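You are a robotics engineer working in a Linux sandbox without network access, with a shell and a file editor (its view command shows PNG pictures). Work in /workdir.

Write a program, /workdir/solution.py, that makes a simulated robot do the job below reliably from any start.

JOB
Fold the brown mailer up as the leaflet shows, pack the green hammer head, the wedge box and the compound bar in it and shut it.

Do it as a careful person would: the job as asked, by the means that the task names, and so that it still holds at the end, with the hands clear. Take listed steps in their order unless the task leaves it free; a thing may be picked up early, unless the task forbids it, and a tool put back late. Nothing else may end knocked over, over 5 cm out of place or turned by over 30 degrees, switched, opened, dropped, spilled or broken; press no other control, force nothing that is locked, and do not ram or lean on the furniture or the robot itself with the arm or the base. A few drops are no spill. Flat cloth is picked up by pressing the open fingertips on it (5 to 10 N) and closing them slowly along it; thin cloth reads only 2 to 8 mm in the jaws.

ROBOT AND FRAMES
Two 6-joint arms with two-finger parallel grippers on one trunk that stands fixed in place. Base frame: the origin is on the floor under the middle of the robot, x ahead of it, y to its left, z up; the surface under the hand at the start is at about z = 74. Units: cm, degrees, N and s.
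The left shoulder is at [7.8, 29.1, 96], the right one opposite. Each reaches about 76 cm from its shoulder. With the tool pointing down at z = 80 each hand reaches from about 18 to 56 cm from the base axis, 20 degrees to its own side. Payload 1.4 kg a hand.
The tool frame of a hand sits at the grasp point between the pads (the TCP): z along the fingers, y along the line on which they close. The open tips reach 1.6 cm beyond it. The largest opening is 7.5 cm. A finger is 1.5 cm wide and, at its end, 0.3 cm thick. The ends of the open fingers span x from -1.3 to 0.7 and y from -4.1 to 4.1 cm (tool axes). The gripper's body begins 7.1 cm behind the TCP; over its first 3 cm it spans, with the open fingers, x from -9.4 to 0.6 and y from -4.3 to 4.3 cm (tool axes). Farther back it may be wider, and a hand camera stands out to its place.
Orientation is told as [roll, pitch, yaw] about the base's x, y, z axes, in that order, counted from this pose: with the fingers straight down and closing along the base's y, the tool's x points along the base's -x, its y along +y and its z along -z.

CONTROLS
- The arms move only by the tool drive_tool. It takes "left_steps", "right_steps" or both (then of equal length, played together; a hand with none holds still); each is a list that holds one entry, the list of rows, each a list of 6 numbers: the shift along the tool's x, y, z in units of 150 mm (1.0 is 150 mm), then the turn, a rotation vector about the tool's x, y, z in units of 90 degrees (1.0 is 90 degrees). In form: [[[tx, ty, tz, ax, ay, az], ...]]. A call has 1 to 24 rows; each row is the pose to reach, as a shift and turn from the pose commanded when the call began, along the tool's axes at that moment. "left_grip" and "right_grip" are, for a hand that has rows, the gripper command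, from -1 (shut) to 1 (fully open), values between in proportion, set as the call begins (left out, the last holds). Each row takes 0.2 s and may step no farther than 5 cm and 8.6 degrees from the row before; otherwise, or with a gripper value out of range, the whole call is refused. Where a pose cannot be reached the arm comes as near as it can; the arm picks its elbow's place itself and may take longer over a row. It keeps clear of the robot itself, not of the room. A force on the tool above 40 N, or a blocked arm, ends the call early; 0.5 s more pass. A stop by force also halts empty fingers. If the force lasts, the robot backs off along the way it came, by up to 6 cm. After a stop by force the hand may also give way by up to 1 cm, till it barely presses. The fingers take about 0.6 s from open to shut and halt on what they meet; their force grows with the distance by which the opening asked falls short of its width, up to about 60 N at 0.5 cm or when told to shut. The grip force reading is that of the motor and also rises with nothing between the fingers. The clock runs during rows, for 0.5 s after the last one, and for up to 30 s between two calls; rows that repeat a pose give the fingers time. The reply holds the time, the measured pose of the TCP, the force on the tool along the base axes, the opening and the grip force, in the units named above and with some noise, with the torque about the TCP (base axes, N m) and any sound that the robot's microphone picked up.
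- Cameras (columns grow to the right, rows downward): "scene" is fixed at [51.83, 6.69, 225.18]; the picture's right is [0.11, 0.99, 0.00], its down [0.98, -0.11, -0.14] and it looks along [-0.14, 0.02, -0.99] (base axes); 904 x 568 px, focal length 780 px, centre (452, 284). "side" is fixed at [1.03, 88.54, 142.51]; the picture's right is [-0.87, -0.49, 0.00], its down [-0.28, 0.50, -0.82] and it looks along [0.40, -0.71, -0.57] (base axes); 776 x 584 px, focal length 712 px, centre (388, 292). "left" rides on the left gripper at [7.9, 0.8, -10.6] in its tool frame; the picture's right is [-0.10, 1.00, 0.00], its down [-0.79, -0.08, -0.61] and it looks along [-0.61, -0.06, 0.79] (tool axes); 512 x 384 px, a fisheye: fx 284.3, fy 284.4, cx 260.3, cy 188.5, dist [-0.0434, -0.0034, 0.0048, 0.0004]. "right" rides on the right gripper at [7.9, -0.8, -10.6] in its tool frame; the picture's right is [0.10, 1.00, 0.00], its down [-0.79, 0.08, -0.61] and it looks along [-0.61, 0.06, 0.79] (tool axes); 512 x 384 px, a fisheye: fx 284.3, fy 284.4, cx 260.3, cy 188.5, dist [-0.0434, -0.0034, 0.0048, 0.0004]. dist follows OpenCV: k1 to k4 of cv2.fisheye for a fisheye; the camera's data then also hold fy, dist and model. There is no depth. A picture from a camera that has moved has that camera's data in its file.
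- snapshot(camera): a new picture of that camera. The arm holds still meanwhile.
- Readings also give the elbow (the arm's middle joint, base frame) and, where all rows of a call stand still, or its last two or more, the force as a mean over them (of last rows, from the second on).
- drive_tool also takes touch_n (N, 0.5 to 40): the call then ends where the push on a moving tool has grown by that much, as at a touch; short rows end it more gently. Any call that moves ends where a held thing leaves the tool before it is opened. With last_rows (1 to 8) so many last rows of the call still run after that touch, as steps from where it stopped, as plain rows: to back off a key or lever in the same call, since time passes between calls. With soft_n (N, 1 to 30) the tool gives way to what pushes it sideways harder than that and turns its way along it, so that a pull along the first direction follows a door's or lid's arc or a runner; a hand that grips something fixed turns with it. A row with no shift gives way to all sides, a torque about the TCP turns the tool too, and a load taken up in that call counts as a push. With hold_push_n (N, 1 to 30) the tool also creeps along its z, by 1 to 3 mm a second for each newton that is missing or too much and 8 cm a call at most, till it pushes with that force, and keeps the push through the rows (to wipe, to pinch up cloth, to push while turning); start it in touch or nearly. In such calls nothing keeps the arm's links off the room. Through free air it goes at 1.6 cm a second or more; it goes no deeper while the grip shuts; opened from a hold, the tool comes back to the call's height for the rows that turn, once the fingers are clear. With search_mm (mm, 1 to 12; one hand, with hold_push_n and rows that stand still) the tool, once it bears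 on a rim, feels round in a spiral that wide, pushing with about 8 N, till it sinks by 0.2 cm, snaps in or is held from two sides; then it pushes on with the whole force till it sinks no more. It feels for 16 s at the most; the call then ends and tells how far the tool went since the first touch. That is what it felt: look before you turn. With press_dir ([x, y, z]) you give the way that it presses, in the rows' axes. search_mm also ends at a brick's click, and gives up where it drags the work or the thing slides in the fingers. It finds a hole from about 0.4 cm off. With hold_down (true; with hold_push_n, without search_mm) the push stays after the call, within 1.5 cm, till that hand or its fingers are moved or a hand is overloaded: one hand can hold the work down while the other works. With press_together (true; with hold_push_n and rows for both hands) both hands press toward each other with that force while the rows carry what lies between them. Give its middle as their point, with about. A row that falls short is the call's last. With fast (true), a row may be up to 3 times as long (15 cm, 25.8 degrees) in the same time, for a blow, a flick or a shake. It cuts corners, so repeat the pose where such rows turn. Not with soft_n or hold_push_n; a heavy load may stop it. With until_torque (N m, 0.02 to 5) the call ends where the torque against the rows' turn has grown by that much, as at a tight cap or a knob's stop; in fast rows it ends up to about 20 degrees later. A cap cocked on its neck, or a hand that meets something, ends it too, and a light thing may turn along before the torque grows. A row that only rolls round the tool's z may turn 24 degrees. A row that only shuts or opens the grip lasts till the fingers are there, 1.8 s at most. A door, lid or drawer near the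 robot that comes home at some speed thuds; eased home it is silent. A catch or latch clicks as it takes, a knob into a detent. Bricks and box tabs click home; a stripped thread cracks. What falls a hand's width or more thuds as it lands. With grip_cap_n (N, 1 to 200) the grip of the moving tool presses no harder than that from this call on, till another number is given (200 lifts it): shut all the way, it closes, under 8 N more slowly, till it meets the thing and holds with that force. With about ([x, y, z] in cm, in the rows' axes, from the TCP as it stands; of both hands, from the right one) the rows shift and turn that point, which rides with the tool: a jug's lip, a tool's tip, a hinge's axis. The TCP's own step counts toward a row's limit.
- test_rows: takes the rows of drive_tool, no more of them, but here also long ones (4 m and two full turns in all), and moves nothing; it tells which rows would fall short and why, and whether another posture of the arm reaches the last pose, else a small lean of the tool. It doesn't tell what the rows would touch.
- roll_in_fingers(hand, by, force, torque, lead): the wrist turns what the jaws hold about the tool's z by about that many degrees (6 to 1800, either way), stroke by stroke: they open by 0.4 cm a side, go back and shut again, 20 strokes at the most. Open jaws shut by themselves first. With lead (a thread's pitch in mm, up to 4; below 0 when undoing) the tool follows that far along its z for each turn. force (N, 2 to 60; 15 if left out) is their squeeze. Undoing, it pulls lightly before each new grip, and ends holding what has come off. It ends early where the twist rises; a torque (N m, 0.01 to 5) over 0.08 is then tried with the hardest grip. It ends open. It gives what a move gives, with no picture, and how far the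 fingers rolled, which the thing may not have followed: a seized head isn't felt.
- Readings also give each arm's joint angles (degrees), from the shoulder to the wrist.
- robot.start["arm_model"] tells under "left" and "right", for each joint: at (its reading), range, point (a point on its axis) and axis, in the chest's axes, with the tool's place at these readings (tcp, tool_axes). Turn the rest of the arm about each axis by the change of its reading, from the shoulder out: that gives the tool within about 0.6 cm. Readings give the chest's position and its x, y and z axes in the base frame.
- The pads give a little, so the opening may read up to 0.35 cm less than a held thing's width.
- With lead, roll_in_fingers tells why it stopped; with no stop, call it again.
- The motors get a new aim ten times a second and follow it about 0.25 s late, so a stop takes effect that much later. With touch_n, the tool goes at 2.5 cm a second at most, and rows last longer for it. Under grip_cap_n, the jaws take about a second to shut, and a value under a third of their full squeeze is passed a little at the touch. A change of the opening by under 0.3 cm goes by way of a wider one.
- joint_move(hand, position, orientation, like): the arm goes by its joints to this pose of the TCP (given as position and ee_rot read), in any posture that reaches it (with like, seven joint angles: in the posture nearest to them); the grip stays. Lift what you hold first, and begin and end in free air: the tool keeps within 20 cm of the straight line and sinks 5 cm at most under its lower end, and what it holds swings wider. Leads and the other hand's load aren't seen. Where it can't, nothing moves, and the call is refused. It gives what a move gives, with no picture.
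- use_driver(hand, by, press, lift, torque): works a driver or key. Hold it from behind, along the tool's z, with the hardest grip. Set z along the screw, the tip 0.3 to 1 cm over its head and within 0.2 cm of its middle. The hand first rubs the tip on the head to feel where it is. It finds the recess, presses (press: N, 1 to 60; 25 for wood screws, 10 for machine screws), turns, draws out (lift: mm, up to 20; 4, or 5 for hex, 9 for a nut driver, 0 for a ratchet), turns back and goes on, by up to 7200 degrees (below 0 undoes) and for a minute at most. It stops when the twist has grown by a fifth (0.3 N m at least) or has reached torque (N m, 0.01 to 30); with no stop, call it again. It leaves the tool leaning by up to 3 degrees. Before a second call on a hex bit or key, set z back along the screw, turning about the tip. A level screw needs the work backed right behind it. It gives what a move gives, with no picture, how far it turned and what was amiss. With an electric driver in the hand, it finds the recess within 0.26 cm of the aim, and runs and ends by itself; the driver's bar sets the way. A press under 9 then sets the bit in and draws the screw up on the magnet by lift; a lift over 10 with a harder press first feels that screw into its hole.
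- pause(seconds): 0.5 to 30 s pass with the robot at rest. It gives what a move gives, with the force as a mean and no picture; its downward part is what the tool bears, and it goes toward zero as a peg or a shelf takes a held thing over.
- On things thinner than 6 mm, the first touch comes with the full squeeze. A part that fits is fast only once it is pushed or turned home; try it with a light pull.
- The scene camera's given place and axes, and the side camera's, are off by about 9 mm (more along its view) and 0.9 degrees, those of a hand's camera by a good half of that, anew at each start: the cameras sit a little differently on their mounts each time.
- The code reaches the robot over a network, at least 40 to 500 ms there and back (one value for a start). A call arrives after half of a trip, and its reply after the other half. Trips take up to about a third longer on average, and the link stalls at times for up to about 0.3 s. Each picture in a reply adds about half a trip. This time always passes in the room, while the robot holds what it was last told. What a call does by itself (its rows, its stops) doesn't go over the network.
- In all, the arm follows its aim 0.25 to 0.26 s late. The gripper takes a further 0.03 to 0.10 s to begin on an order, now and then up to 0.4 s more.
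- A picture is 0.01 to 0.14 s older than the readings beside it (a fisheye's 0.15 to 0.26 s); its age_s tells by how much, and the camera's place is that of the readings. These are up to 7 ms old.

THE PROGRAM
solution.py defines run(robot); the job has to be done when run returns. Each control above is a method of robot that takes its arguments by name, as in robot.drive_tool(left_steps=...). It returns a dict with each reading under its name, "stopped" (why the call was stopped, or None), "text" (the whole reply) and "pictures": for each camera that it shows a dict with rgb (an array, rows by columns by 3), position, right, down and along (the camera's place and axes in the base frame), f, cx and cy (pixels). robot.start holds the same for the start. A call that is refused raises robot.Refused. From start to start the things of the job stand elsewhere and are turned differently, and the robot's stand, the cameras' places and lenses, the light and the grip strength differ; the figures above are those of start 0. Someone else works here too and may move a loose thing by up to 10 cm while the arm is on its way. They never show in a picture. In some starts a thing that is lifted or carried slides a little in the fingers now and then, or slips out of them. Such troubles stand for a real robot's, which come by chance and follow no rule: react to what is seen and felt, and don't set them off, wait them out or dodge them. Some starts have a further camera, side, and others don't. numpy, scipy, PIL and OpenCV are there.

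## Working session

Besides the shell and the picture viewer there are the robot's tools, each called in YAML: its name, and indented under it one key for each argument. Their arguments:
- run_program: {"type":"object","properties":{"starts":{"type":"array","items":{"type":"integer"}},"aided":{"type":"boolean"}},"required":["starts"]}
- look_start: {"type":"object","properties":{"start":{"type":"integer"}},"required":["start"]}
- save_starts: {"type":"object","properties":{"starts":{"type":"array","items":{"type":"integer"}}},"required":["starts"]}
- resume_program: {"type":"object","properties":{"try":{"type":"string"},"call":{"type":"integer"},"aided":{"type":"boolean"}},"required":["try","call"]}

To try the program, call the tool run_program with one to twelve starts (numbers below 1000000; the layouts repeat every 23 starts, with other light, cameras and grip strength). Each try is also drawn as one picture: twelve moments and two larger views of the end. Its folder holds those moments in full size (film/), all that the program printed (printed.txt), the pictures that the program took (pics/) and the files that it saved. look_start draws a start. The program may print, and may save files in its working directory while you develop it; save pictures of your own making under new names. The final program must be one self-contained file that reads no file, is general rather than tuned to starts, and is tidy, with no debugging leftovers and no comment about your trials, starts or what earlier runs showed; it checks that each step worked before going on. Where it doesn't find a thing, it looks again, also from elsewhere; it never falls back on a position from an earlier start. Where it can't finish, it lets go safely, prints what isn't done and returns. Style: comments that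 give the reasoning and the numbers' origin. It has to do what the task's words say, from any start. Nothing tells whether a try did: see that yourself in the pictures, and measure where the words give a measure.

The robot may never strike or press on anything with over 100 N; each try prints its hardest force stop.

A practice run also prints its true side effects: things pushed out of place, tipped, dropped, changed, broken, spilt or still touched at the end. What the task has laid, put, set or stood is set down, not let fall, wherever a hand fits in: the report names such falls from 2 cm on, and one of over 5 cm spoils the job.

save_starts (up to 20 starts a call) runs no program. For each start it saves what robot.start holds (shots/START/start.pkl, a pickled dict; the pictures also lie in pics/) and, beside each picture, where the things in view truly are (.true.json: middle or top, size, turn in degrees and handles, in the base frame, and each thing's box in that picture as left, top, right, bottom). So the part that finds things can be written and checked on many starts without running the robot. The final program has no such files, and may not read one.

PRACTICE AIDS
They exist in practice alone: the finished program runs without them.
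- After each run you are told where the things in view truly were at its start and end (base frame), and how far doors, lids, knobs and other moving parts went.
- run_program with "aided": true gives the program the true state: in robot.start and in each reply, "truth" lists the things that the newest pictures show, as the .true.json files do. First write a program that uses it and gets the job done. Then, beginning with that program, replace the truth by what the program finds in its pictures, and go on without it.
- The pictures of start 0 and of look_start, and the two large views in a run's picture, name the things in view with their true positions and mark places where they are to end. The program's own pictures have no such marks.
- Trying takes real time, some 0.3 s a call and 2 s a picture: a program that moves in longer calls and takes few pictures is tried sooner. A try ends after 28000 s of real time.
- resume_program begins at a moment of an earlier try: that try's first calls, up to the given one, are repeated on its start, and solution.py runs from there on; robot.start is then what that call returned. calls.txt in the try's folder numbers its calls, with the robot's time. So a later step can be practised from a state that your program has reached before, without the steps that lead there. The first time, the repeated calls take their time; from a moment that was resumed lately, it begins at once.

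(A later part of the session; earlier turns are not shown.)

```bash
cd /workdir; ls; wc -l new/*.py src/*.py; cat src/fold.py
```

```text
cal1.pkl
cal1.py
cal2.py
cal3.py
cal4.pkl
cal4.py
dry.py
e4.py
fit.py
lg.py
mk0.py
mont.py
new
old
pics
plan.py
runs
selfmodel.pkl
shots
show.py
solution.py
src
start0
t.py
tools.py
twin.py
v
  109 new/a_kin.py
   49 new/b_body.py
  125 new/c_arm.py
   85 new/d_card.py
  167 new/e_view.py
  143 src/arm.py
   50 src/dev0.py
   55 src/dev1.py
  502 src/fold.py
   29 src/gap.py
   71 src/kin.py
 1385 total


U, V = np.eye(3)[:2]
ZERO = np.zeros(3)


def vec(*parts):
    return np.array(parts, float)


def sin(degrees):
    return np.sin(degrees * RAD)


def cos(degrees):
    return np.cos(degrees * RAD)


def stages(first, last, step):
    return np.linspace(first, last, int(abs(last - first) / step + 0.99) + 1)[1:]


def grip(side=0, front=0, camera=-90, swing=0):
    return turn(UP, -swing) @ turn(U, front) @ turn(V, side) @ turn(UP, camera - 180) @ DOWN


def blend(x, table):
    values = np.array(list(table.values()), float)
    return np.apply_along_axis(lambda column: np.interp(x, list(table), column), 0, values)


class Folder(Rig):
    def frame(self, h):
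        return turn(UP, self.yaw) * [-SIGN[h], 1, 1]

    def way(self, h, place, axes, force=ZERO, step=2.5, finger=0):
        B = self.frame(h)
        arm, force = B @ axes[:, 1] * finger, B @ force
        return Way(self.centre + B @ place - arm, B @ axes * [1, -SIGN[h], 1], np.r_[force, np.cross(arm, force)], step)

    def go(self, h, *ways, **options):
        self.move({h: [self.way(h, *w) for w in ways]}, **options)

    def fly(self, h, *way):
        self.jump(h, self.way(h, *way))

    def lag(self, h):
        return self.frame(h).T @ (self.aim[h].place - self.tip(h)[0])

    def park(self, h):
        self.jump(h, Way(vec(28, 36 * SIGN[h], 96), DOWN))

    def insist(self, h, most, within=0.2, tries=3):
        for _ in range(tries):
            if norm(self.lag(h)) < within:
                break
            force = self.load(h)
            force *= min(1, most / norm(force))
            self.move({h: [self.aim[h]._replace(wrench=np.r_[force, self.aim[h].wrench[3:]])]})
        return norm(self.lag(h))

    def trace(self, h, *ways, most=5, **options):
        extra = ZERO
        for way in ways:
            way = self.way(h, *way)
            self.move({h: [way._replace(wrench=way.wrench + np.r_[extra, ZERO])]}, **options)
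            self.log(h)
            self.follow()
            extra = 0.3 * extra + 0.7 * (self.load(h) - way.wrench[:3])
            extra *= min(1, most / norm(extra))
        return norm(self.lag(h))

    def bearing(self, h):
        p, R = self.tip(h)
        return p * [1, 1, 0], np.degrees(np.arctan2(R[1, 1], R[0, 1]))

    def attach(self, h):
        p, yaw = self.bearing(h)
        self.held = h, turn(UP, -self.yaw) @ (self.centre - p), self.yaw - yaw

    held = None

    def follow(self):
        if self.held:
            h, offset, twist = self.held
            p, yaw = self.bearing(h)
            self.yaw = (yaw + twist + 180) % 360 - 180
            self.centre = p + turn(UP, self.yaw) @ offset

    def hold(self, h, u, v, axes, force=18, height=0.3):
        p = vec(u, v, height)
        self.go(h, (p + 1.5 * UP, axes), (p + 0.8 * UP, axes), width=0)
        p = p + self.lag(h) * [1, 1, 0]
        self.go(h, (p, axes, ZERO, 0.4), (p, axes, -2 * UP), (p, axes, -force * UP))

    def lift(self, h, by=8):
        p, R = self.aim[h][:2]
        self.move({h: [Way(p, R), Way(p + by * UP, R)]})

    def nip(self, h, crease, out, depth, camera, to=33, pitch=0, squeeze=10, strokes=1, press=18):
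        axis = np.cross(out, UP)
        upright = grip(camera=camera)
        upright = turn(upright[:, 1], pitch) @ upright
        inner = -np.sign(upright[:, 1] @ out)
        root = vec(*crease, 0.28) - 0.4 * out

        def at(angle, force=0, share=1.05, z=0, step=2.5):
            R = turn(axis, angle - 2.2) @ upright
            finger = inner * width * (share - 0.5)
            return root + shift + z * UP - inner * R[:, 1] * width * (1 - share), R, -force * UP, step, finger

        width, shift = min(7.5, depth + 0.9), ZERO
        self.fly(h, *at(0, z=6))
        for _ in range(strokes):
            self.go(h, at(0, z=1.5), at(0, z=0.8), width=width, grip_cap_n=200)
            shift = self.lag(h) * [1, 1, 0]
            self.go(h, at(0, step=0.4), at(0, press, 0.77))
            self.go(h, *[at(0, press, s) for s in (0.8, 0.82, 0.85, 0.9)], width=depth - 1.3, grip_cap_n=10)
            width = self.opening(h)
            self.go(h, *[at(a, press) for a in (1, 2, 3, 5, 8, 12)])
            angle = 12
            if self.opening(h) > depth - 0.8:
                angle = to
                self.go(h, *[at(a, press) for a in stages(12, to, 3)], width=depth - 1.3, grip_cap_n=squeeze)
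            self.note("nip", h)
            width = min(7.5, depth + 0.9)
            self.go(h, at(angle, press), at(angle / 2 + 4, press * 0.7, 1), at(8, 6, 1), at(8), at(4, z=1.5), width=width, grip_cap_n=200)
        self.lift(h, 4)

    def pinch(self, angle, u=5, force=0, moment=0, r=2.5, h="right"):
        way = self.way(h, (u, -6.15 - r * cos(angle), 0.14 + r * sin(angle)), grip(28, 90 - angle, 0), -force * UP)
        return way._replace(wrench=way.wrench + np.r_[ZERO, self.frame("right") @ (-moment * U)])

    def take_front(self, h, angle, u=5, force=12):
        self.jump(h, self.pinch(82, u + 2, r=12, h=h))
        self.move({h: [self.pinch(angle, u + 1, r=8.5, h=h)]}, width=7, rest=1)
        self.move({h: [self.pinch(angle, u, h=h)]})
        self.go(h, width=0, rest=1)
        self.move({h: [self.pinch(87, u, force, 6, h=h)]})

    def leave_front(self, h, u=5):
        self.follow()
        self.held = None
        self.move({h: [self.pinch(85, u, h=h)]})
        self.move({h: [self.pinch(85, u, h=h)] * 2 + [self.pinch(85, u + 2, r=12, h=h)]}, width=4.5)

    def front_wall(self):
        h, u = "right", 4
        R = grip(28, 22, 0)

        def at(angle, force, push, bite=1.7):
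            edge = vec(u, -6.15 - 6.7 * cos(angle), 6.7 * sin(angle))
            return edge + bite * vec(0, sin(22), -cos(22)), R, force * vec(0, cos(push), sin(push)), 1, 3

        self.nip(h, (4, -6.15), -V, 6.7, 0, squeeze=15, strokes=2)
        self.see("front nip")
        self.go(h, ((u, -14, 5), R, ZERO, 2.5, 3), width=6)
        holder = grip(35, 0, 0)
        self.fly("left", (4, 1.5, 6), holder)
        self.hold("left", 4, 1.5, holder, 20)
        self.go(h, ((u, -14, 1.2), R, ZERO, 2, 3), ((u, -14, 0.2), R, ZERO, 0.4, 3), ((u, -13.7, 0.1), R, -1.5 * UP, 1, 3), ((u, -12.1, 0.1), R, vec(0, 3, -1.5), 0.6, 3))
        self.note("down", h)
        brace = self.aim["left"]._replace(wrench=self.aim["left"].wrench + np.r_[self.frame(h) @ (-4 * V), ZERO])
        self.move({h: [self.way(h, *at(*x)) for x in ((15, 6, 5), (20, 8, 22), (25, 8, 35), (32, 8, 35), (40, 8, 33), (50, 7.5, 28), (64, 7, 18))], "left": [brace]})
        self.note("hooked", h)
        self.go(h, at(78, 8, 12), at(88, 8, 0), at(95, 8, -8))
        self.insist(h, 12, 0.8, 1)
        self.note("up", h)
        self.go(h, at(80, 4, 10), at(60, 1, 20), at(35, 0, 0, 1))
        self.lift("left", 9)
        self.park("left")
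        self.lift(h, 5)
        self.see("front up")
        self.park(h)
        h = "left"
        self.take_front(h, 68, force=2)
        self.move({h: [self.pinch(a, 5, 4, 30, h=h) for a in stages(90, 131, 7)]})
        self.note("over", h)
        self.move({h: [self.pinch(110, 5, 3, 15, h=h), self.pinch(85, h=h)]})
        self.see("front wall")

    def carry(self, h, centre, yaw):
        self.centre, self.yaw = vec(*centre, TABLE), yaw
        self.move({h: [self.pinch(85, h=h)]})
        self.see("carried")

    def tilt(self, h, angle=4.5):
        way, B = self.pinch(85, h=h), self.frame(h)
        R, pivot = B @ turn(V, angle) @ B.T, self.centre + B @ (24.5 * U)
        self.move({h: [way, Way(pivot + R @ (way.place - pivot), R @ way.axes)]})

    def behind(self, angle, r=20.2, share=1, out=0):
        R = grip(*blend(angle, {10: (58, 0, -90, 5), 50: (58, 0, -90, -5), 90: (58, 0, -85, -18), 112: (38, -25, -45, -8), 130: (15, -22, -28, 0), 155: (10, -8, -25, 0)}))
        along, normal = vec(0, cos(angle), sin(angle)), vec(0, -sin(angle), cos(angle))
        gap = np.interp(angle, [0, 15, 90, 150], [-0.5, 1.2, 0.5, 0.2])
        place = vec(np.interp(angle, [20, 80, 120], [6.5, 5.5, 4]) + out, 6.15, 0.14) + r * along - gap * normal
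        return place, R, share * np.interp(angle, [133, 160], [38, 66]) / r * normal, 1.8

    def back_wall(self):
        at = self.behind
        place, R = at(0)[:2]
        self.fly("right", place + (8, 0, 8), R)
        self.tilt("left", 6)
        self.go("right", (place + (6, 0, 1.2), R), (place + (5, 0, 0), R, ZERO, 0.6), (place, R, ZERO, 1), width=0)
        self.note("under", "right")
        self.leave_front("left")
        self.see("left")
        steep = grip(12, 12, 0)
        self.fly("left", (1, -0.5, 12), steep)
        self.go("left", width=0, rest=1)
        self.hold("left", 1, 0.5, steep)
        self.go("right", at(8, share=0.5), *[at(a) for a in stages(8, 82, 10)])
        self.note("up", "right")
        self.go("right", at(70, share=0.6), at(58, share=0.3), at(46, share=0))
        self.see("down")

    def crease_back(self, to=160):
        at = self.behind
        flat = grip(34, 5, -150)
        self.lift("left", 9)
        self.fly("left", (16, -0.5, 10), flat)
        self.hold("left", 15, -0.5, flat, 20)
        self.go("right", at(58, share=0.3), at(70, share=0.6), at(85), at(100), at(112, 17), at(120, 13))
        self.trace("right", at(122, 10), at(118, 8, 0.8), at(114, 6.5, 0.7), at(112, 5.3, 0.6), at(112, 5.3, 0.6))
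        self.note("slid", "right")
        self.trace("right", *[at(a, 5.3) for a in stages(112, to, 10)], at(to, 5.3))
        self.note("over", "right")
        self.go("right", at(145, 5.3, 0.6), at(128, 5.3, 0.5), at(112, 5.3, 0.3), at(100, 5.5, 0.1), at(80, 6, 0), at(80, 6, 0, 14))
        self.see("off")
        self.park("right")
        self.lift("left", 9)
        self.see("back wall")

    def ear(self, h, end, to=147):
        def at(angle, force=2):
            along, normal = vec(cos(angle), -end * sin(angle), 0), vec(-sin(angle), -end * cos(angle), 0)
            leans = {-40: (38, -4, -90), 0: (42, -12, -90), 35: (42, -3, -115), 70: (30, 16, -148), 130: (26, 26, -163)} if end > 0 else {-10: (25, 18, -150), 55: (33, 18, -148), 125: (35, 4, -157)}
            z = blend(angle, {-15: 1.3, 50: 1.9, 147: 1.6}) if end > 0 else 2.8
            return vec(10, 6.15 * end, z) + 4.3 * along - 0.55 * normal, grip(*blend(angle, leans)), force * normal, 1.5

        first = at(-50 if end > 0 else -35, 0)
        self.fly(h, first[0] + (9, -2, 6), first[1])
        self.go(h, (first[0] + (6, 0, 2), first[1]), first, at(-35, 0), at(-15, 0), width=0)
        self.note("ear0", h)
        self.trace(h, *[at(a) for a in stages(0, to, 15)], at(to), most=4)
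        self.note("ear", h)
        self.go(h, at(125, 1), at(100, 0), ((15, 0, 6), at(55)[1]), ((20, 0, 9), at(55)[1]))
        self.follow()
        self.note("eared", h)

    def on_side(self, wall, roll=0, width=6.8, share=1):
        def along(angle):
            return vec(cos(angle), 0, sin(angle))

        total = wall + roll
        top = min(90, max(roll / 2, 1.5 * roll - 60))
        gap, r = blend(total, {0: (0, 3.7), 20: (0.45, 3.7), 90: (0.45, 4.6), 180: (0.2, 4.9), 270: (0.2, 5.4)})
        place = vec(10.32, -1, 0.14) + 6.7 * along(wall) + 0.68 * along(wall + top) + r * along(total) - gap * along(total + 90)
        side, pitch, force, push = blend(total, {0: (58, 8, 2.5, 90), 25: (58, 16, 2.5, 115), 50: (51, 25, 2.5, 140), 90: (40, 25, 2.5, 180), 105: (37, 25, 5, 200),
                                                 145: (28, 25, 5, 244), 180: (20, 25, 5, 262), 225: (8, 25, 6, 275), 250: (0, 25, 6, 270), 270: (0, 25, 0, 270)})
        return place, grip(side) @ turn(V, -pitch), share * force * along(push), 1.3, width / 2

    def raise_side(self, h):
        at, holder = self.on_side, OTHER[h]
        R = at(0)[1]
        self.fly(h, (27, -1, 7), R)
        anchor = self.pinch(87, 5, 12, 6, h=holder)
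        self.tilt(holder)
        self.go(h, ((27, -1, 2.2), R), ((26, -1, 1.1), R, ZERO, 0.5), ((22.5, -1, 1.1), R, ZERO, 1), width=0)
        self.note("under", h)
        self.move({holder: [anchor._replace(wrench=np.zeros(6)), anchor]})
        self.follow()
        self.go(h, *[at(a, width=0) for a in stages(0, 45, 9)])
        self.go(h, *[at(a) for a in stages(50, 90, 10)], width=6.8)
        self.note("up", h)
        self.trace(h, *[at(90, a) for a in stages(0, 55, 14)])
        self.note("half", h)

    def lock_side(self, h):
        at = self.on_side
        self.go(h, *[at(90, a) for a in stages(55, 95, 10)])
        self.note("level", h)
        self.trace(h, *[at(90, a, 5.8) for a in stages(95, 128, 11)], width=5.8)
        self.trace(h, at(90, 143, 4.2), at(90, 150, 4.2), width=4.2)
        self.note("down", h)
        self.go(h, at(90, 160, 2.8), at(90, 170, 1.8), at(90, 180, 1), width=0, grip_cap_n=200, rest=3)
        self.note("shut", h)
        self.seat(h)

    def seat(self, h):
        R = self.on_side(90, 180)[1]
        self.go(h, ((10, -1, 1.4), R), ((10, -1, 1.3), R, -10 * UP), ((10, -1, 1), R, -20 * UP), width=0, grip_cap_n=10)
        self.note("pressed", h)
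        self.go(h, ((10, -1, 1.4), R))
        self.go(h, ((10, -1, 1.4), R), ((10, -1, 1.5), R), ((10, -1, 10), R), width=6, grip_cap_n=200)
        self.see("side wall")

    def behind_lid(self, angle, force=0, out=0, step=2.5):
        return vec(7.5 + out, 6.65 + 11 * cos(angle), 11 * sin(angle)), grip(58), -force * V, step

    def prop(self, h):
        at, clear = self.behind_lid, ((22, 0, 14), grip(45))
        self.fly(h, *clear)
        self.go(h, at(64, out=12), at(62), at(72), at(90, 1, step=0.7), width=0)
        self.note("propped", h)
        self.go(h, at(76, step=0.7), at(70, out=12), clear)

    def ears(self, h):
        self.take_front(OTHER[h], 70)
        self.see("held")
        self.attach(OTHER[h])
        self.ear(h, 1)
        self.ear(h, -1)

    def sides(self):
        self.ears("left")
        self.park("left")
        self.leave_front("right")
        self.park("right")
        self.ears("right")
        self.carry("left", (40, 1), -90)
        self.attach("left")
        self.sides2()

    def sides2(self):
        self.raise_side("right")
        self.move({"left": [self.pinch(90, 5, 2, 10, h="left")]})
        self.note("eased", "left")
        self.held = None
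        self.move({"left": [self.pinch(88, h="left")] * 2 + [self.pinch(88, 7, r=12, h="left")]}, width=4.5)
        self.note("let go", "right")
        self.prop("left")
        self.take_front("left", 80, force=4)
        self.move({"left": [self.pinch(90, 5, 4, 10, h="left")]})
        self.note("front", "left")
        self.lock_side("right")
        self.park("right")
        self.leave_front("left")
        self.park("left")
        self.see("first")
        self.take_front("right", 85)
        self.see("held")
        self.attach("right")
        self.raise_side("left")
        self.lock_side("left")
        self.park("left")
        self.see("sides")

    def on_lid(self, lid, u, s, out=0):
        return vec(u, 6.15, 6.85) + turn(U, lid) @ (0, out, s)

    def lean(self):
        return self.ang["l"] + 1.55 * (self.ang["bw"] - 90)

    def swing_wing(self, h, to=105):
        def at(angle, moment=0, out=0):
            R = grip(42, 0, 0, angle)
            way = self.way(h, self.on_lid(0, 9.2, 7.6) + turn(UP, -angle) @ (3.4 * U) - out * R[:, 2], R)
            return way._replace(wrench=np.r_[ZERO, SIGN[h] * moment * UP])

        self.jump(h, at(0, out=7))
        self.move({h: [at(0, out=6), at(0)]}, width=7.5, grip_cap_n=200)
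        self.go(h, width=0, rest=2)
        self.move({h: [at(a, 22) for a in stages(0, to, 8)]})
        self.note("swung", h)
        self.move({h: [at(to - 20, 12), at(58)]})
        self.move({h: [at(58)] * 2 + [at(58, out=7)]}, width=5)
        self.note("let", h)

    def squeeze_wing(self, h):
        R = grip(66, 0, 0, 8)
        rest = self.ang["l"] + 2 * (self.ang["bw"] - 90)

        def at(angle, width=6.8, share=1):
            force, lean = blend(angle, {50: (0, 0), 75: (2, 1), 100: (4.5, -1), 130: (4.5, -3)})
            along, normal = vec(cos(angle), -sin(angle), 0), vec(-sin(angle), -cos(angle), 0)
            push = force * share * vec(normal[0], min(normal[1], 0), 0)
            return self.on_lid(rest + lean, 9.2, 6.8) + 4.4 * along - 0.3 * normal + width / 2 * turn(UP, -8) @ V, R, push, 1.5

        self.fly(h, at(50)[0] + (6, 0, 1), R)
        self.go(h, at(50), at(70), width=6.8, grip_cap_n=200)
        self.trace(h, at(85), at(100), most=3)
        self.note("w100", h)
        self.trace(h, at(113, 6), at(125, 6), width=6, most=3)
        self.trace(h, at(130, 4), width=4, most=3)
        self.note("w125", h)
        self.go(h, (self.on_lid(rest - 2, 6.4, 6.8, -0.6), R, -2 * U, 1), width=1.3, rest=2)
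        self.note("w165", h)
        place = at(100, 6.5)[0]
        self.go(h, at(130, 5, 0), (place, R), (place + (8, 0, 2), R), width=6.5)
        self.note("winged", h)

    def wing(self, h):
        self.swing_wing(h)
        self.see("swung")
        self.squeeze_wing(h)

    def bend_flap(self, h, to=70):
        def at(angle, moment=0, out=0):
            R = grip(55, angle, 0)
            way = self.way(h, self.on_lid(-3 - angle / 14, 4, 12) + turn(U, angle) @ (3 * UP) - out * R[:, 2], R)
            return way._replace(wrench=np.r_[self.frame(h) @ (moment / 10 * V), self.frame("right") @ (moment * U)])

        self.jump(h, at(0, out=9))
        self.move({h: [at(0, out=8), at(0)]}, width=7.5)
        self.go(h, width=0, rest=2)
        self.move({h: [at(a, 32) for a in stages(0, to, 8)]})
        self.note("flap", h)
        self.move({h: [at(to - 20, 16), at(to / 2)]})
        self.move({h: [at(to / 2)] * 2 + [at(to / 2, out=9)]}, width=5)
        self.note("flapped", h)

    def shut(self):
        h, lid0, flap0 = "right", self.lean(), self.ang["tf"]

        def at(lid, flap, width=7.2):
            r = np.interp(flap, [70, 105], [4.7, 4.2])
            R, moment = turn(U, lid + flap), min(21.5, 0.52 * (flap - flap0))
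            excess = moment * (r + 12 * cos(flap)) / r - np.interp(lid, [lid0, 22, 45], [0, 32, 42])
            reach = r * sin(flap) - 0.45 * cos(flap) + 0.35
            lean = max(0, lid - np.degrees(np.arccos(min(1, reach / width))))
            if flap < 100:
                force = R @ vec(0, -moment / r, -excess / (12 * sin(flap)))
            else:
                force = -moment / r * R @ V + excess / 8 * turn(U, lid) @ V
            axes = grip(np.interp(lid + flap, [50, 130], [50, 25]), lean, 0)
            return self.on_lid(lid, 0, 12) + R @ (0, 0.45, r), axes, force, 1.2, -width / 2 * np.sign(axes[1, 1])

        def backstop(force=0, out=0):
            return vec(3 + 4 * out, 7 + min(out, 1.5), 5 + out), grip(58, 0, -90, -4), -force * V

        def press(lid, lean, force, s=7):
            axes = grip(20, lean, 0)
            return self.on_lid(lid, 0, s, 0.3), axes, -force * UP, 0.5, 3.75 * np.sign(axes[1, 1])

        self.fly("left", (22, 0, 14), grip(45))
        self.go("left", backstop(out=4), backstop(out=1), width=0)
        place, *rest = at(lid0, flap0)
        self.fly(h, place + (2, -1, 3.5), *rest)
        self.go(h, width=7.2, rest=2)
        self.go(h, at(lid0, flap0), at(lid0 / 2 + 8, flap0 + 4), at(15, flap0 + 12))
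        self.trace(h, at(21, flap0 + 24), at(22, flap0 / 2 + 58), at(22, 92), most=3)
        self.note("s1", h)
        self.go(h, at(23, 102, 5.4), width=5.4)
        self.note("s1", h)
        self.go("left", backstop(1))
        self.trace(h, at(30, 107, 5.4), at(38, 108, 5.4), most=3)
        self.note("s2", h)
        self.go("left", backstop(2.5))
        self.trace(h, at(44, 108, 6), at(51, 108, 6), at(56, 108, 6), width=6, most=3)
        self.note("s2", h)
        self.trace(h, at(62, 108, 6), at(68, 108, 6), most=3)
        self.note("s3", h)
        self.move({h: [self.way(h, *press(71, 24, 7))], "left": [self.way("left", *backstop())]}, right_grip=1)
        self.note("s4", h)
        self.go(h, press(76, 10, 9), press(83, 0, 10), press(90, 0, 11), rest=2)
        self.note("s5", h)
        self.lift(h, 5)
        self.go("left", backstop(out=4))
        self.see("shut")

    def pack(self, h, name, u):
        centre, along, width = self.items[name]
        if along @ (centre - self.arm[h].foot) > 0:
            along = -along
        R = turn(UP, np.degrees(np.arctan2(along[1], along[0])) + 90) @ grip(0, 25)
        p = vec(*centre[:2], TABLE + 0.35)
        self.jump(h, Way(p + 8 * UP, R))
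        self.move({h: [Way(p + 3 * UP, R), Way(p, R, step=0.7)]}, width=7.5)
        self.go(h, width=0, grip_cap_n=40, rest=4)
        self.note("got", h)
        self.move({h: [Way(p + 12 * UP, R)]})
        self.note("lifted", h)
        R = grip(0, 25)
        self.go(h, ((u, 0, 11), R))
        self.go(h, ((u, 0.3, 3), R), ((u, 0.3, 0.55), R, ZERO, 0.6))
        self.note("set", h)
        self.go(h, width=self.opening(h) + 1.1, rest=2)
        self.go(h, ((u, 0, 10), R))
        self.see("packed")
        print(self.items[name][0] - self.centre)

    def finish(self):
        self.take_front("right", 86)
        self.carry("right", (39, 0), -90)
        self.move({"right": [self.pinch(87, 5, 14)]})
        self.see("held")
        self.prop("left")
        self.wing("left")
        self.park("left")
        self.leave_front("right")
        self.park("right")
        self.see("one wing")
        self.take_front("left", 86)
        self.move({"left": [self.pinch(87, 5, 14, h="left")]})
        self.wing("right")
        self.bend_flap("right")
        self.leave_front("left")
        self.park("left")
        self.see("ready")
        assert min(self.ang["llw"], self.ang["rlw"]) > 85
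        self.shut()
```

```bash
cd /workdir; cat new/a_kin.py new/b_body.py new/c_arm.py
```

```text
from collections import namedtuple
from functools import cached_property
from itertools import product

import cv2
import numpy as np
from numpy.linalg import norm
from scipy.ndimage import map_coordinates
from scipy.optimize import least_squares
from scipy.spatial.distance import cdist
from scipy.spatial.transform import Rotation

U, V, UP = np.eye(3)
ZERO = np.zeros(3)
RAD = np.pi / 180
TABLE = 74.0
OTHER = {"left": "right", "right": "left"}
DOWN = np.diag([-1.0, 1.0, -1.0])
SIGN = {"left": 1.0, "right": -1.0}
Q_LOW = np.array([-148.0, -88, 2, -88, 2, -118])
Q_HIGH = np.array([173.0, 118, 175, 88, 178, 118])
Q_HOME = np.array([0.0, 0, 90, 0, 90, 0])


def vec(*parts):
    return np.array(parts, float)


def unit(v):
    return v / norm(v)


def sin(degrees):
    return np.sin(degrees * RAD)


def cos(degrees):
    return np.cos(degrees * RAD)


def wrap(degrees):
    return (degrees + 180) % 360 - 180


def heading(v):
    return np.degrees(np.arctan2(v[1], v[0]))


def spin(rotation):
    return cv2.Rodrigues(np.asarray(rotation, float) * RAD)[0]


def turn(axis, degrees):
    return spin(np.multiply(axis, degrees))


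def rotvec(R):
    return Rotation.from_matrix(R).as_rotvec(degrees=True)


def from_rpy(rpy):
    return Rotation.from_euler("xyz", rpy, degrees=True).as_matrix() @ DOWN


def to_rpy(R):
    return Rotation.from_matrix(R @ DOWN).as_euler("xyz", degrees=True)


def chain(hand, q):
    s = SIGN[hand]
    y = 30 * s
    points = np.array([[6, y, 91.9], [8, y, 96], [8, y, 122.4], [32.5, y, 128.4], [39.9, y, 128.4], [43.43, y, 128.4]])
    axes = np.array([[0, 0, -s], [0, 1, 0], [0, 1, 0], [0, 1, 0], [0, 0, s], [-s, 0, 0]])
    R, t = np.eye(3), np.zeros(3)
    P, A = [], []
    for p, a, d in zip(points, axes, np.asarray(q) - Q_HOME):
        P.append(R @ p + t)
        A.append(R @ a)
        r = turn(a, d)
        t = t + R @ (p - r @ p)
        R = R @ r
    return R @ [56.53, y, 124.0] + t, R @ np.array([[0, 0, 1.0], [0, 1, 0], [-1, 0, 0]]), np.array(P), np.array(A)


def joints_for(hand, p, R):
    s = SIGN[hand]
    w = p - R @ [4.4, 0, 16.63] - [6, 30 * s, 96]
    az = np.degrees(np.arctan2(w[1], w[0]))
    M = turn([0, 0, 1], -az) @ R
    z = M[:, 2]
    swing = np.degrees(np.arcsin(np.clip(z[1], -1, 1)))
    pitch = np.degrees(np.arctan2(-z[2], z[0]))
    N = turn([0, 0, 1], -swing) @ turn([0, 1, 0], -pitch) @ M
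    roll = np.degrees(np.arctan2(N[2, 1], N[1, 1]))
    r = np.hypot(w[0], w[1]) - 2 - 7.4 * np.cos(np.radians(pitch))
    h = w[2] + 7.4 * np.sin(np.radians(pitch))
    a, b, d = 26.4, np.hypot(24.5, 6), np.hypot(r, h)
    if d >= a + b or d < 2:
        return None
    q2 = 90 - np.degrees(np.arctan2(h, r) + np.arccos((a * a + d * d - b * b) / (2 * a * d)))
    q3 = 180 - np.degrees(np.arccos((a * a + b * b - d * d) / (2 * a * b)) - np.arctan2(6, 24.5))
    return np.array([-s * az, q2, q3, pitch - q2 - q3 + 90, 90 + s * swing, -s * roll])


def margin(hand, p, R):
    q = joints_for(hand, p, R)
    if q is None:
        return -99.0
    return min((q - Q_LOW).min(), (Q_HIGH - q).min(), q[2] - 20)


def beads(first, last, radius):
    count = int(norm(np.subtract(last, first)) / max(radius, 0.8)) + 2
    return [(*centre, radius) for centre in np.linspace(first, last, count)]


FINGER = np.array([(-0.1, 0.1, 1.1, 0.5), *beads((0, 0.2, 0.3), (0, 0.4, -2), 0.6), *beads((-0.9, 0.1, 0.4), (-8.6, 0.3, -6), 0.6),
                   *beads((-0.5, 0.7, -3), (-0.5, 1.3, -6), 1.1), *beads((-1.9, 0.3, -2), (-6.5, 0.6, -6), 1.0),
                   *beads((-2.2, 0.7, -4), (-3.6, 1, -6), 1.2)])
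PALM = np.array([*beads((-0.8, 3, -8.5), (-8, 3, -8.5), 1.6), *beads((-0.8, 0, -8.5), (-8, 0, -8.5), 1.6),
                 *beads((-0.8, -3, -8.5), (-8, -3, -8.5), 1.6), *beads((-4.5, 0, -12), (-4.5, 0, -15), 3.1),
                 *beads((9, 1, -12), (9, -1, -12), 1.7), *beads((0, 0, -12), (8, 0, -12), 0.7)])
LINKS = [np.array(link) for link in (
    beads((2, 0, -1), (0, 0, 2), 2.9),
    beads((5.2, 0, 4.3), (7.6, 0, 7.3), 3.6) + beads((2.1, 0, 3.9), (7.4, 0, 3.5), 2.4) + beads((0.4, -1.8, 0.5), (0.4, 1.8, 0.5), 3.6),
    beads((5, 0, 3.4), (25.2, 0, 0.3), 4.1),
    beads((0, 0, 0), (26, 0, 0), 5.2))]


def carried(balls, p, R):
    return np.c_[p + balls[:, :3] @ R.T, balls[:, 3]]


def hand_balls(p, R, width):
    finger = FINGER + (0, width / 2, 0, 0)
    return carried(np.vstack([finger, finger * (1, -1, 1, 1), PALM]), p, R)


def arm_balls(hand, q, width):
    p, R, P, A = chain(hand, q)
    wrist = np.stack([R[:, 2], np.cross(A[4], R[:, 2]) * SIGN[hand], A[4] * SIGN[hand]], 1)
    balls = [hand_balls(p, R, width), carried(LINKS[0], P[4], wrist)]
    for link, k in zip(LINKS[1:], (3, 2, 1)):
        along = unit(P[k + 1] - P[k])
        balls.append(carried(link, P[k], np.stack([along, A[3], np.cross(along, A[3])], 1)))
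    return np.vstack(balls)


def gap(balls, others):
    return (cdist(balls[:, :3], others[:, :3]) - balls[:, 3:] - others[:, 3]).min()


def trunk_gap(balls):
    upper, fore = len(LINKS[3]), len(LINKS[2])
    x, y, z, r = balls[:-upper - fore].T
    plate = np.hypot(np.maximum(x - 16, 0), np.maximum(z - 89.2, 0))
    foot = np.sqrt((x - 5) ** 2 + (abs(y) - 30) ** 2 + np.maximum(abs(z - 90) - 6, 0) ** 2) - 6
    return min((np.minimum(plate, foot) - r).min(), gap(balls[:2 * len(FINGER) + len(PALM)], balls[-upper:]) + 2)


TIP = {"left": np.array([-0.1, 0, 1.45]), "right": np.array([-0.1, 0, 1.58])}
STIFFNESS = np.array([72, 72, 72, 13, 12, 10]) * RAD
SAG = np.array([0, 0.04, 0.04, 0.3, 0.3, 0])


def sag(hand, q):
    p, R, P, A = chain(hand, q)
    masses = [(1.4, (P[1] + P[2]) / 2), (1.0, (P[2] + P[3]) / 2), (0.45, 0.2 * P[3] + 0.8 * P[4] + 5 * SIGN[hand] * A[4]),
              (0.4, P[5]), (0.7, p + R @ [-4.2, 0, -9.5])]
    torque = np.zeros(6)
    for k, (m, c) in enumerate(masses, 2):
        r = c - P[:k]
        torque[:k] += 0.0981 * m * (r[:, 0] * A[:k, 1] - r[:, 1] * A[:k, 0])
    return SAG * torque


class Arm:
    def __init__(self, hand):
        self.hand = hand
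        self.fix = np.zeros(11)
        self.foot = np.array([6, 30 * SIGN[hand], 91.9])

    def real(self, p, R):
        q = joints_for(self.hand, p, R)
        p, R, _, _ = chain(self.hand, q + self.fix[:6] + sag(self.hand, q))
        B = spin([*self.fix[9:], 0])
        return self.foot + self.fix[6:9] + B @ (p - self.foot), B @ R

    def read(self, p, R, push=None):
        B = spin([*self.fix[9:], 0]).T
        q = joints_for(self.hand, self.foot + B @ (p - self.foot - self.fix[6:9]), B @ R)
        if q is None:
            raise ValueError(f"out of reach {self.hand} {p}")
        q = q - self.fix[:6] - sag(self.hand, q)
        if push is not None:
            p, R, P, A = chain(self.hand, q)
            q = q + (np.cross(A, p + R @ TIP[self.hand] - P) @ push[:3] + A @ push[3:]) / 100 / STIFFNESS
        if (q < Q_LOW).any() or (q > Q_HIGH).any():
            raise ValueError(f"LIMIT {self.hand} {p.round(1)} {q.round(0)}")
        return chain(self.hand, q)[:2]


Way = namedtuple("Way", "place axes wrench step", defaults=(np.zeros(6), 2.5))


class Stopped(Exception):
    pass


class Rig:
    def __init__(self, robot):
        self.robot = robot
        self.last = robot.start
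        self.arm = {h: Arm(h) for h in SIGN}
        self.order, self.aim = {}, {}
        for h in SIGN:
            self.forget(h)

    def forget(self, h):
        self.order[h] = self.reading(h)
        self.aim[h] = Way(*self.tip(h))

    def reading(self, h):
        return np.array(self.last[h + "_position"]), from_rpy(self.last[h + "_ee_rot"])

    def opening(self, h):
        return self.last[h + "_gripper_width"]

    def tip(self, h):
        p, R = self.arm[h].real(*self.reading(h))
        return p + R @ TIP[h], R

    def load(self, h):
        q = joints_for(h, *self.reading(h))
        p, R, P, A = chain(h, q)
        J = np.cross(A, p + R @ TIP[h] - P) / 100
        torque = (joints_for(h, *self.order[h]) - q) * STIFFNESS - A @ self.aim[h].wrench[3:] / 100
        return np.linalg.lstsq(J / STIFFNESS[:, None] ** 0.5, torque / STIFFNESS ** 0.5, rcond=None)[0]

    def jump(self, h, way):
        p, R = self.arm[h].read(way.place - way.axes @ TIP[h], way.axes)
        self.last = self.robot.joint_move(hand=h, position=p.tolist(), orientation=to_rpy(R).tolist())
        self.order[h] = p, R
        self.aim[h] = Way(way.place, way.axes)

    def between(self, h, a, b, t):
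        R = spin(rotvec(b.axes @ a.axes.T) * t) @ a.axes
        return self.arm[h].read(a.place + t * (b.place - a.place) - R @ TIP[h], R, a.wrench + t * (b.wrench - a.wrench))

    def move(self, paths, width=None, rest=0, **options):
        paths = {h: [self.aim[h], *path] for h, path in paths.items()}
        poses = {h: [] for h in paths}
        for k in range(1, max(map(len, paths.values()))):
            legs = {h: (path[min(k - 1, len(path) - 1)], path[min(k, len(path) - 1)]) for h, path in paths.items()}
            n = max(1, *(int(norm(b.place - a.place) / b.step + 0.95) for a, b in legs.values()),
                    *(int(norm((b.wrench - a.wrench)[:3]) / 6 + 0.95) for a, b in legs.values()))
            while True:
                rows = {h: [self.between(h, a, b, i / n) for i in range(1, n + 1)] for h, (a, b) in legs.items()}
                size = max(max(norm(q - p) / 4.8, norm(rotvec(R.T @ S)) / 8.4) for h in rows
                           for (p, R), (q, S) in zip([[self.order[h], *poses[h]][-1], *rows[h]], rows[h]))
                if size <= 1:
                    break
                n = int(n * size) + 1
            for h in rows:
                poses[h] += rows[h]
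        for h in poses:
            self.aim[h] = paths[h][-1]
            poses[h] += [poses[h][-1] if poses[h] else self.order[h]] * rest
        for first in range(0, max(map(len, poses.values())), 24):
            call = dict(options)
            for h in poses:
                p0, R0 = self.order[h]
                part = poses[h][first:first + 24]
                call[h + "_steps"] = [[np.r_[R0.T @ (p - p0) / 15, rotvec(R0.T @ R) / 90].tolist() for p, R in part]]
                if width is not None:
                    call[h + "_grip"] = width / 3.75 - 1
            self.last = self.robot.drive_tool(**call)
            for h in poses:
                self.order[h] = poses[h][:first + 24][-1]
            if self.last["stopped"] or "out of reach" in self.last["text"]:
                for h in poses:
                    self.forget(h)
                raise Stopped(self.last["stopped"] or "out of reach")
```

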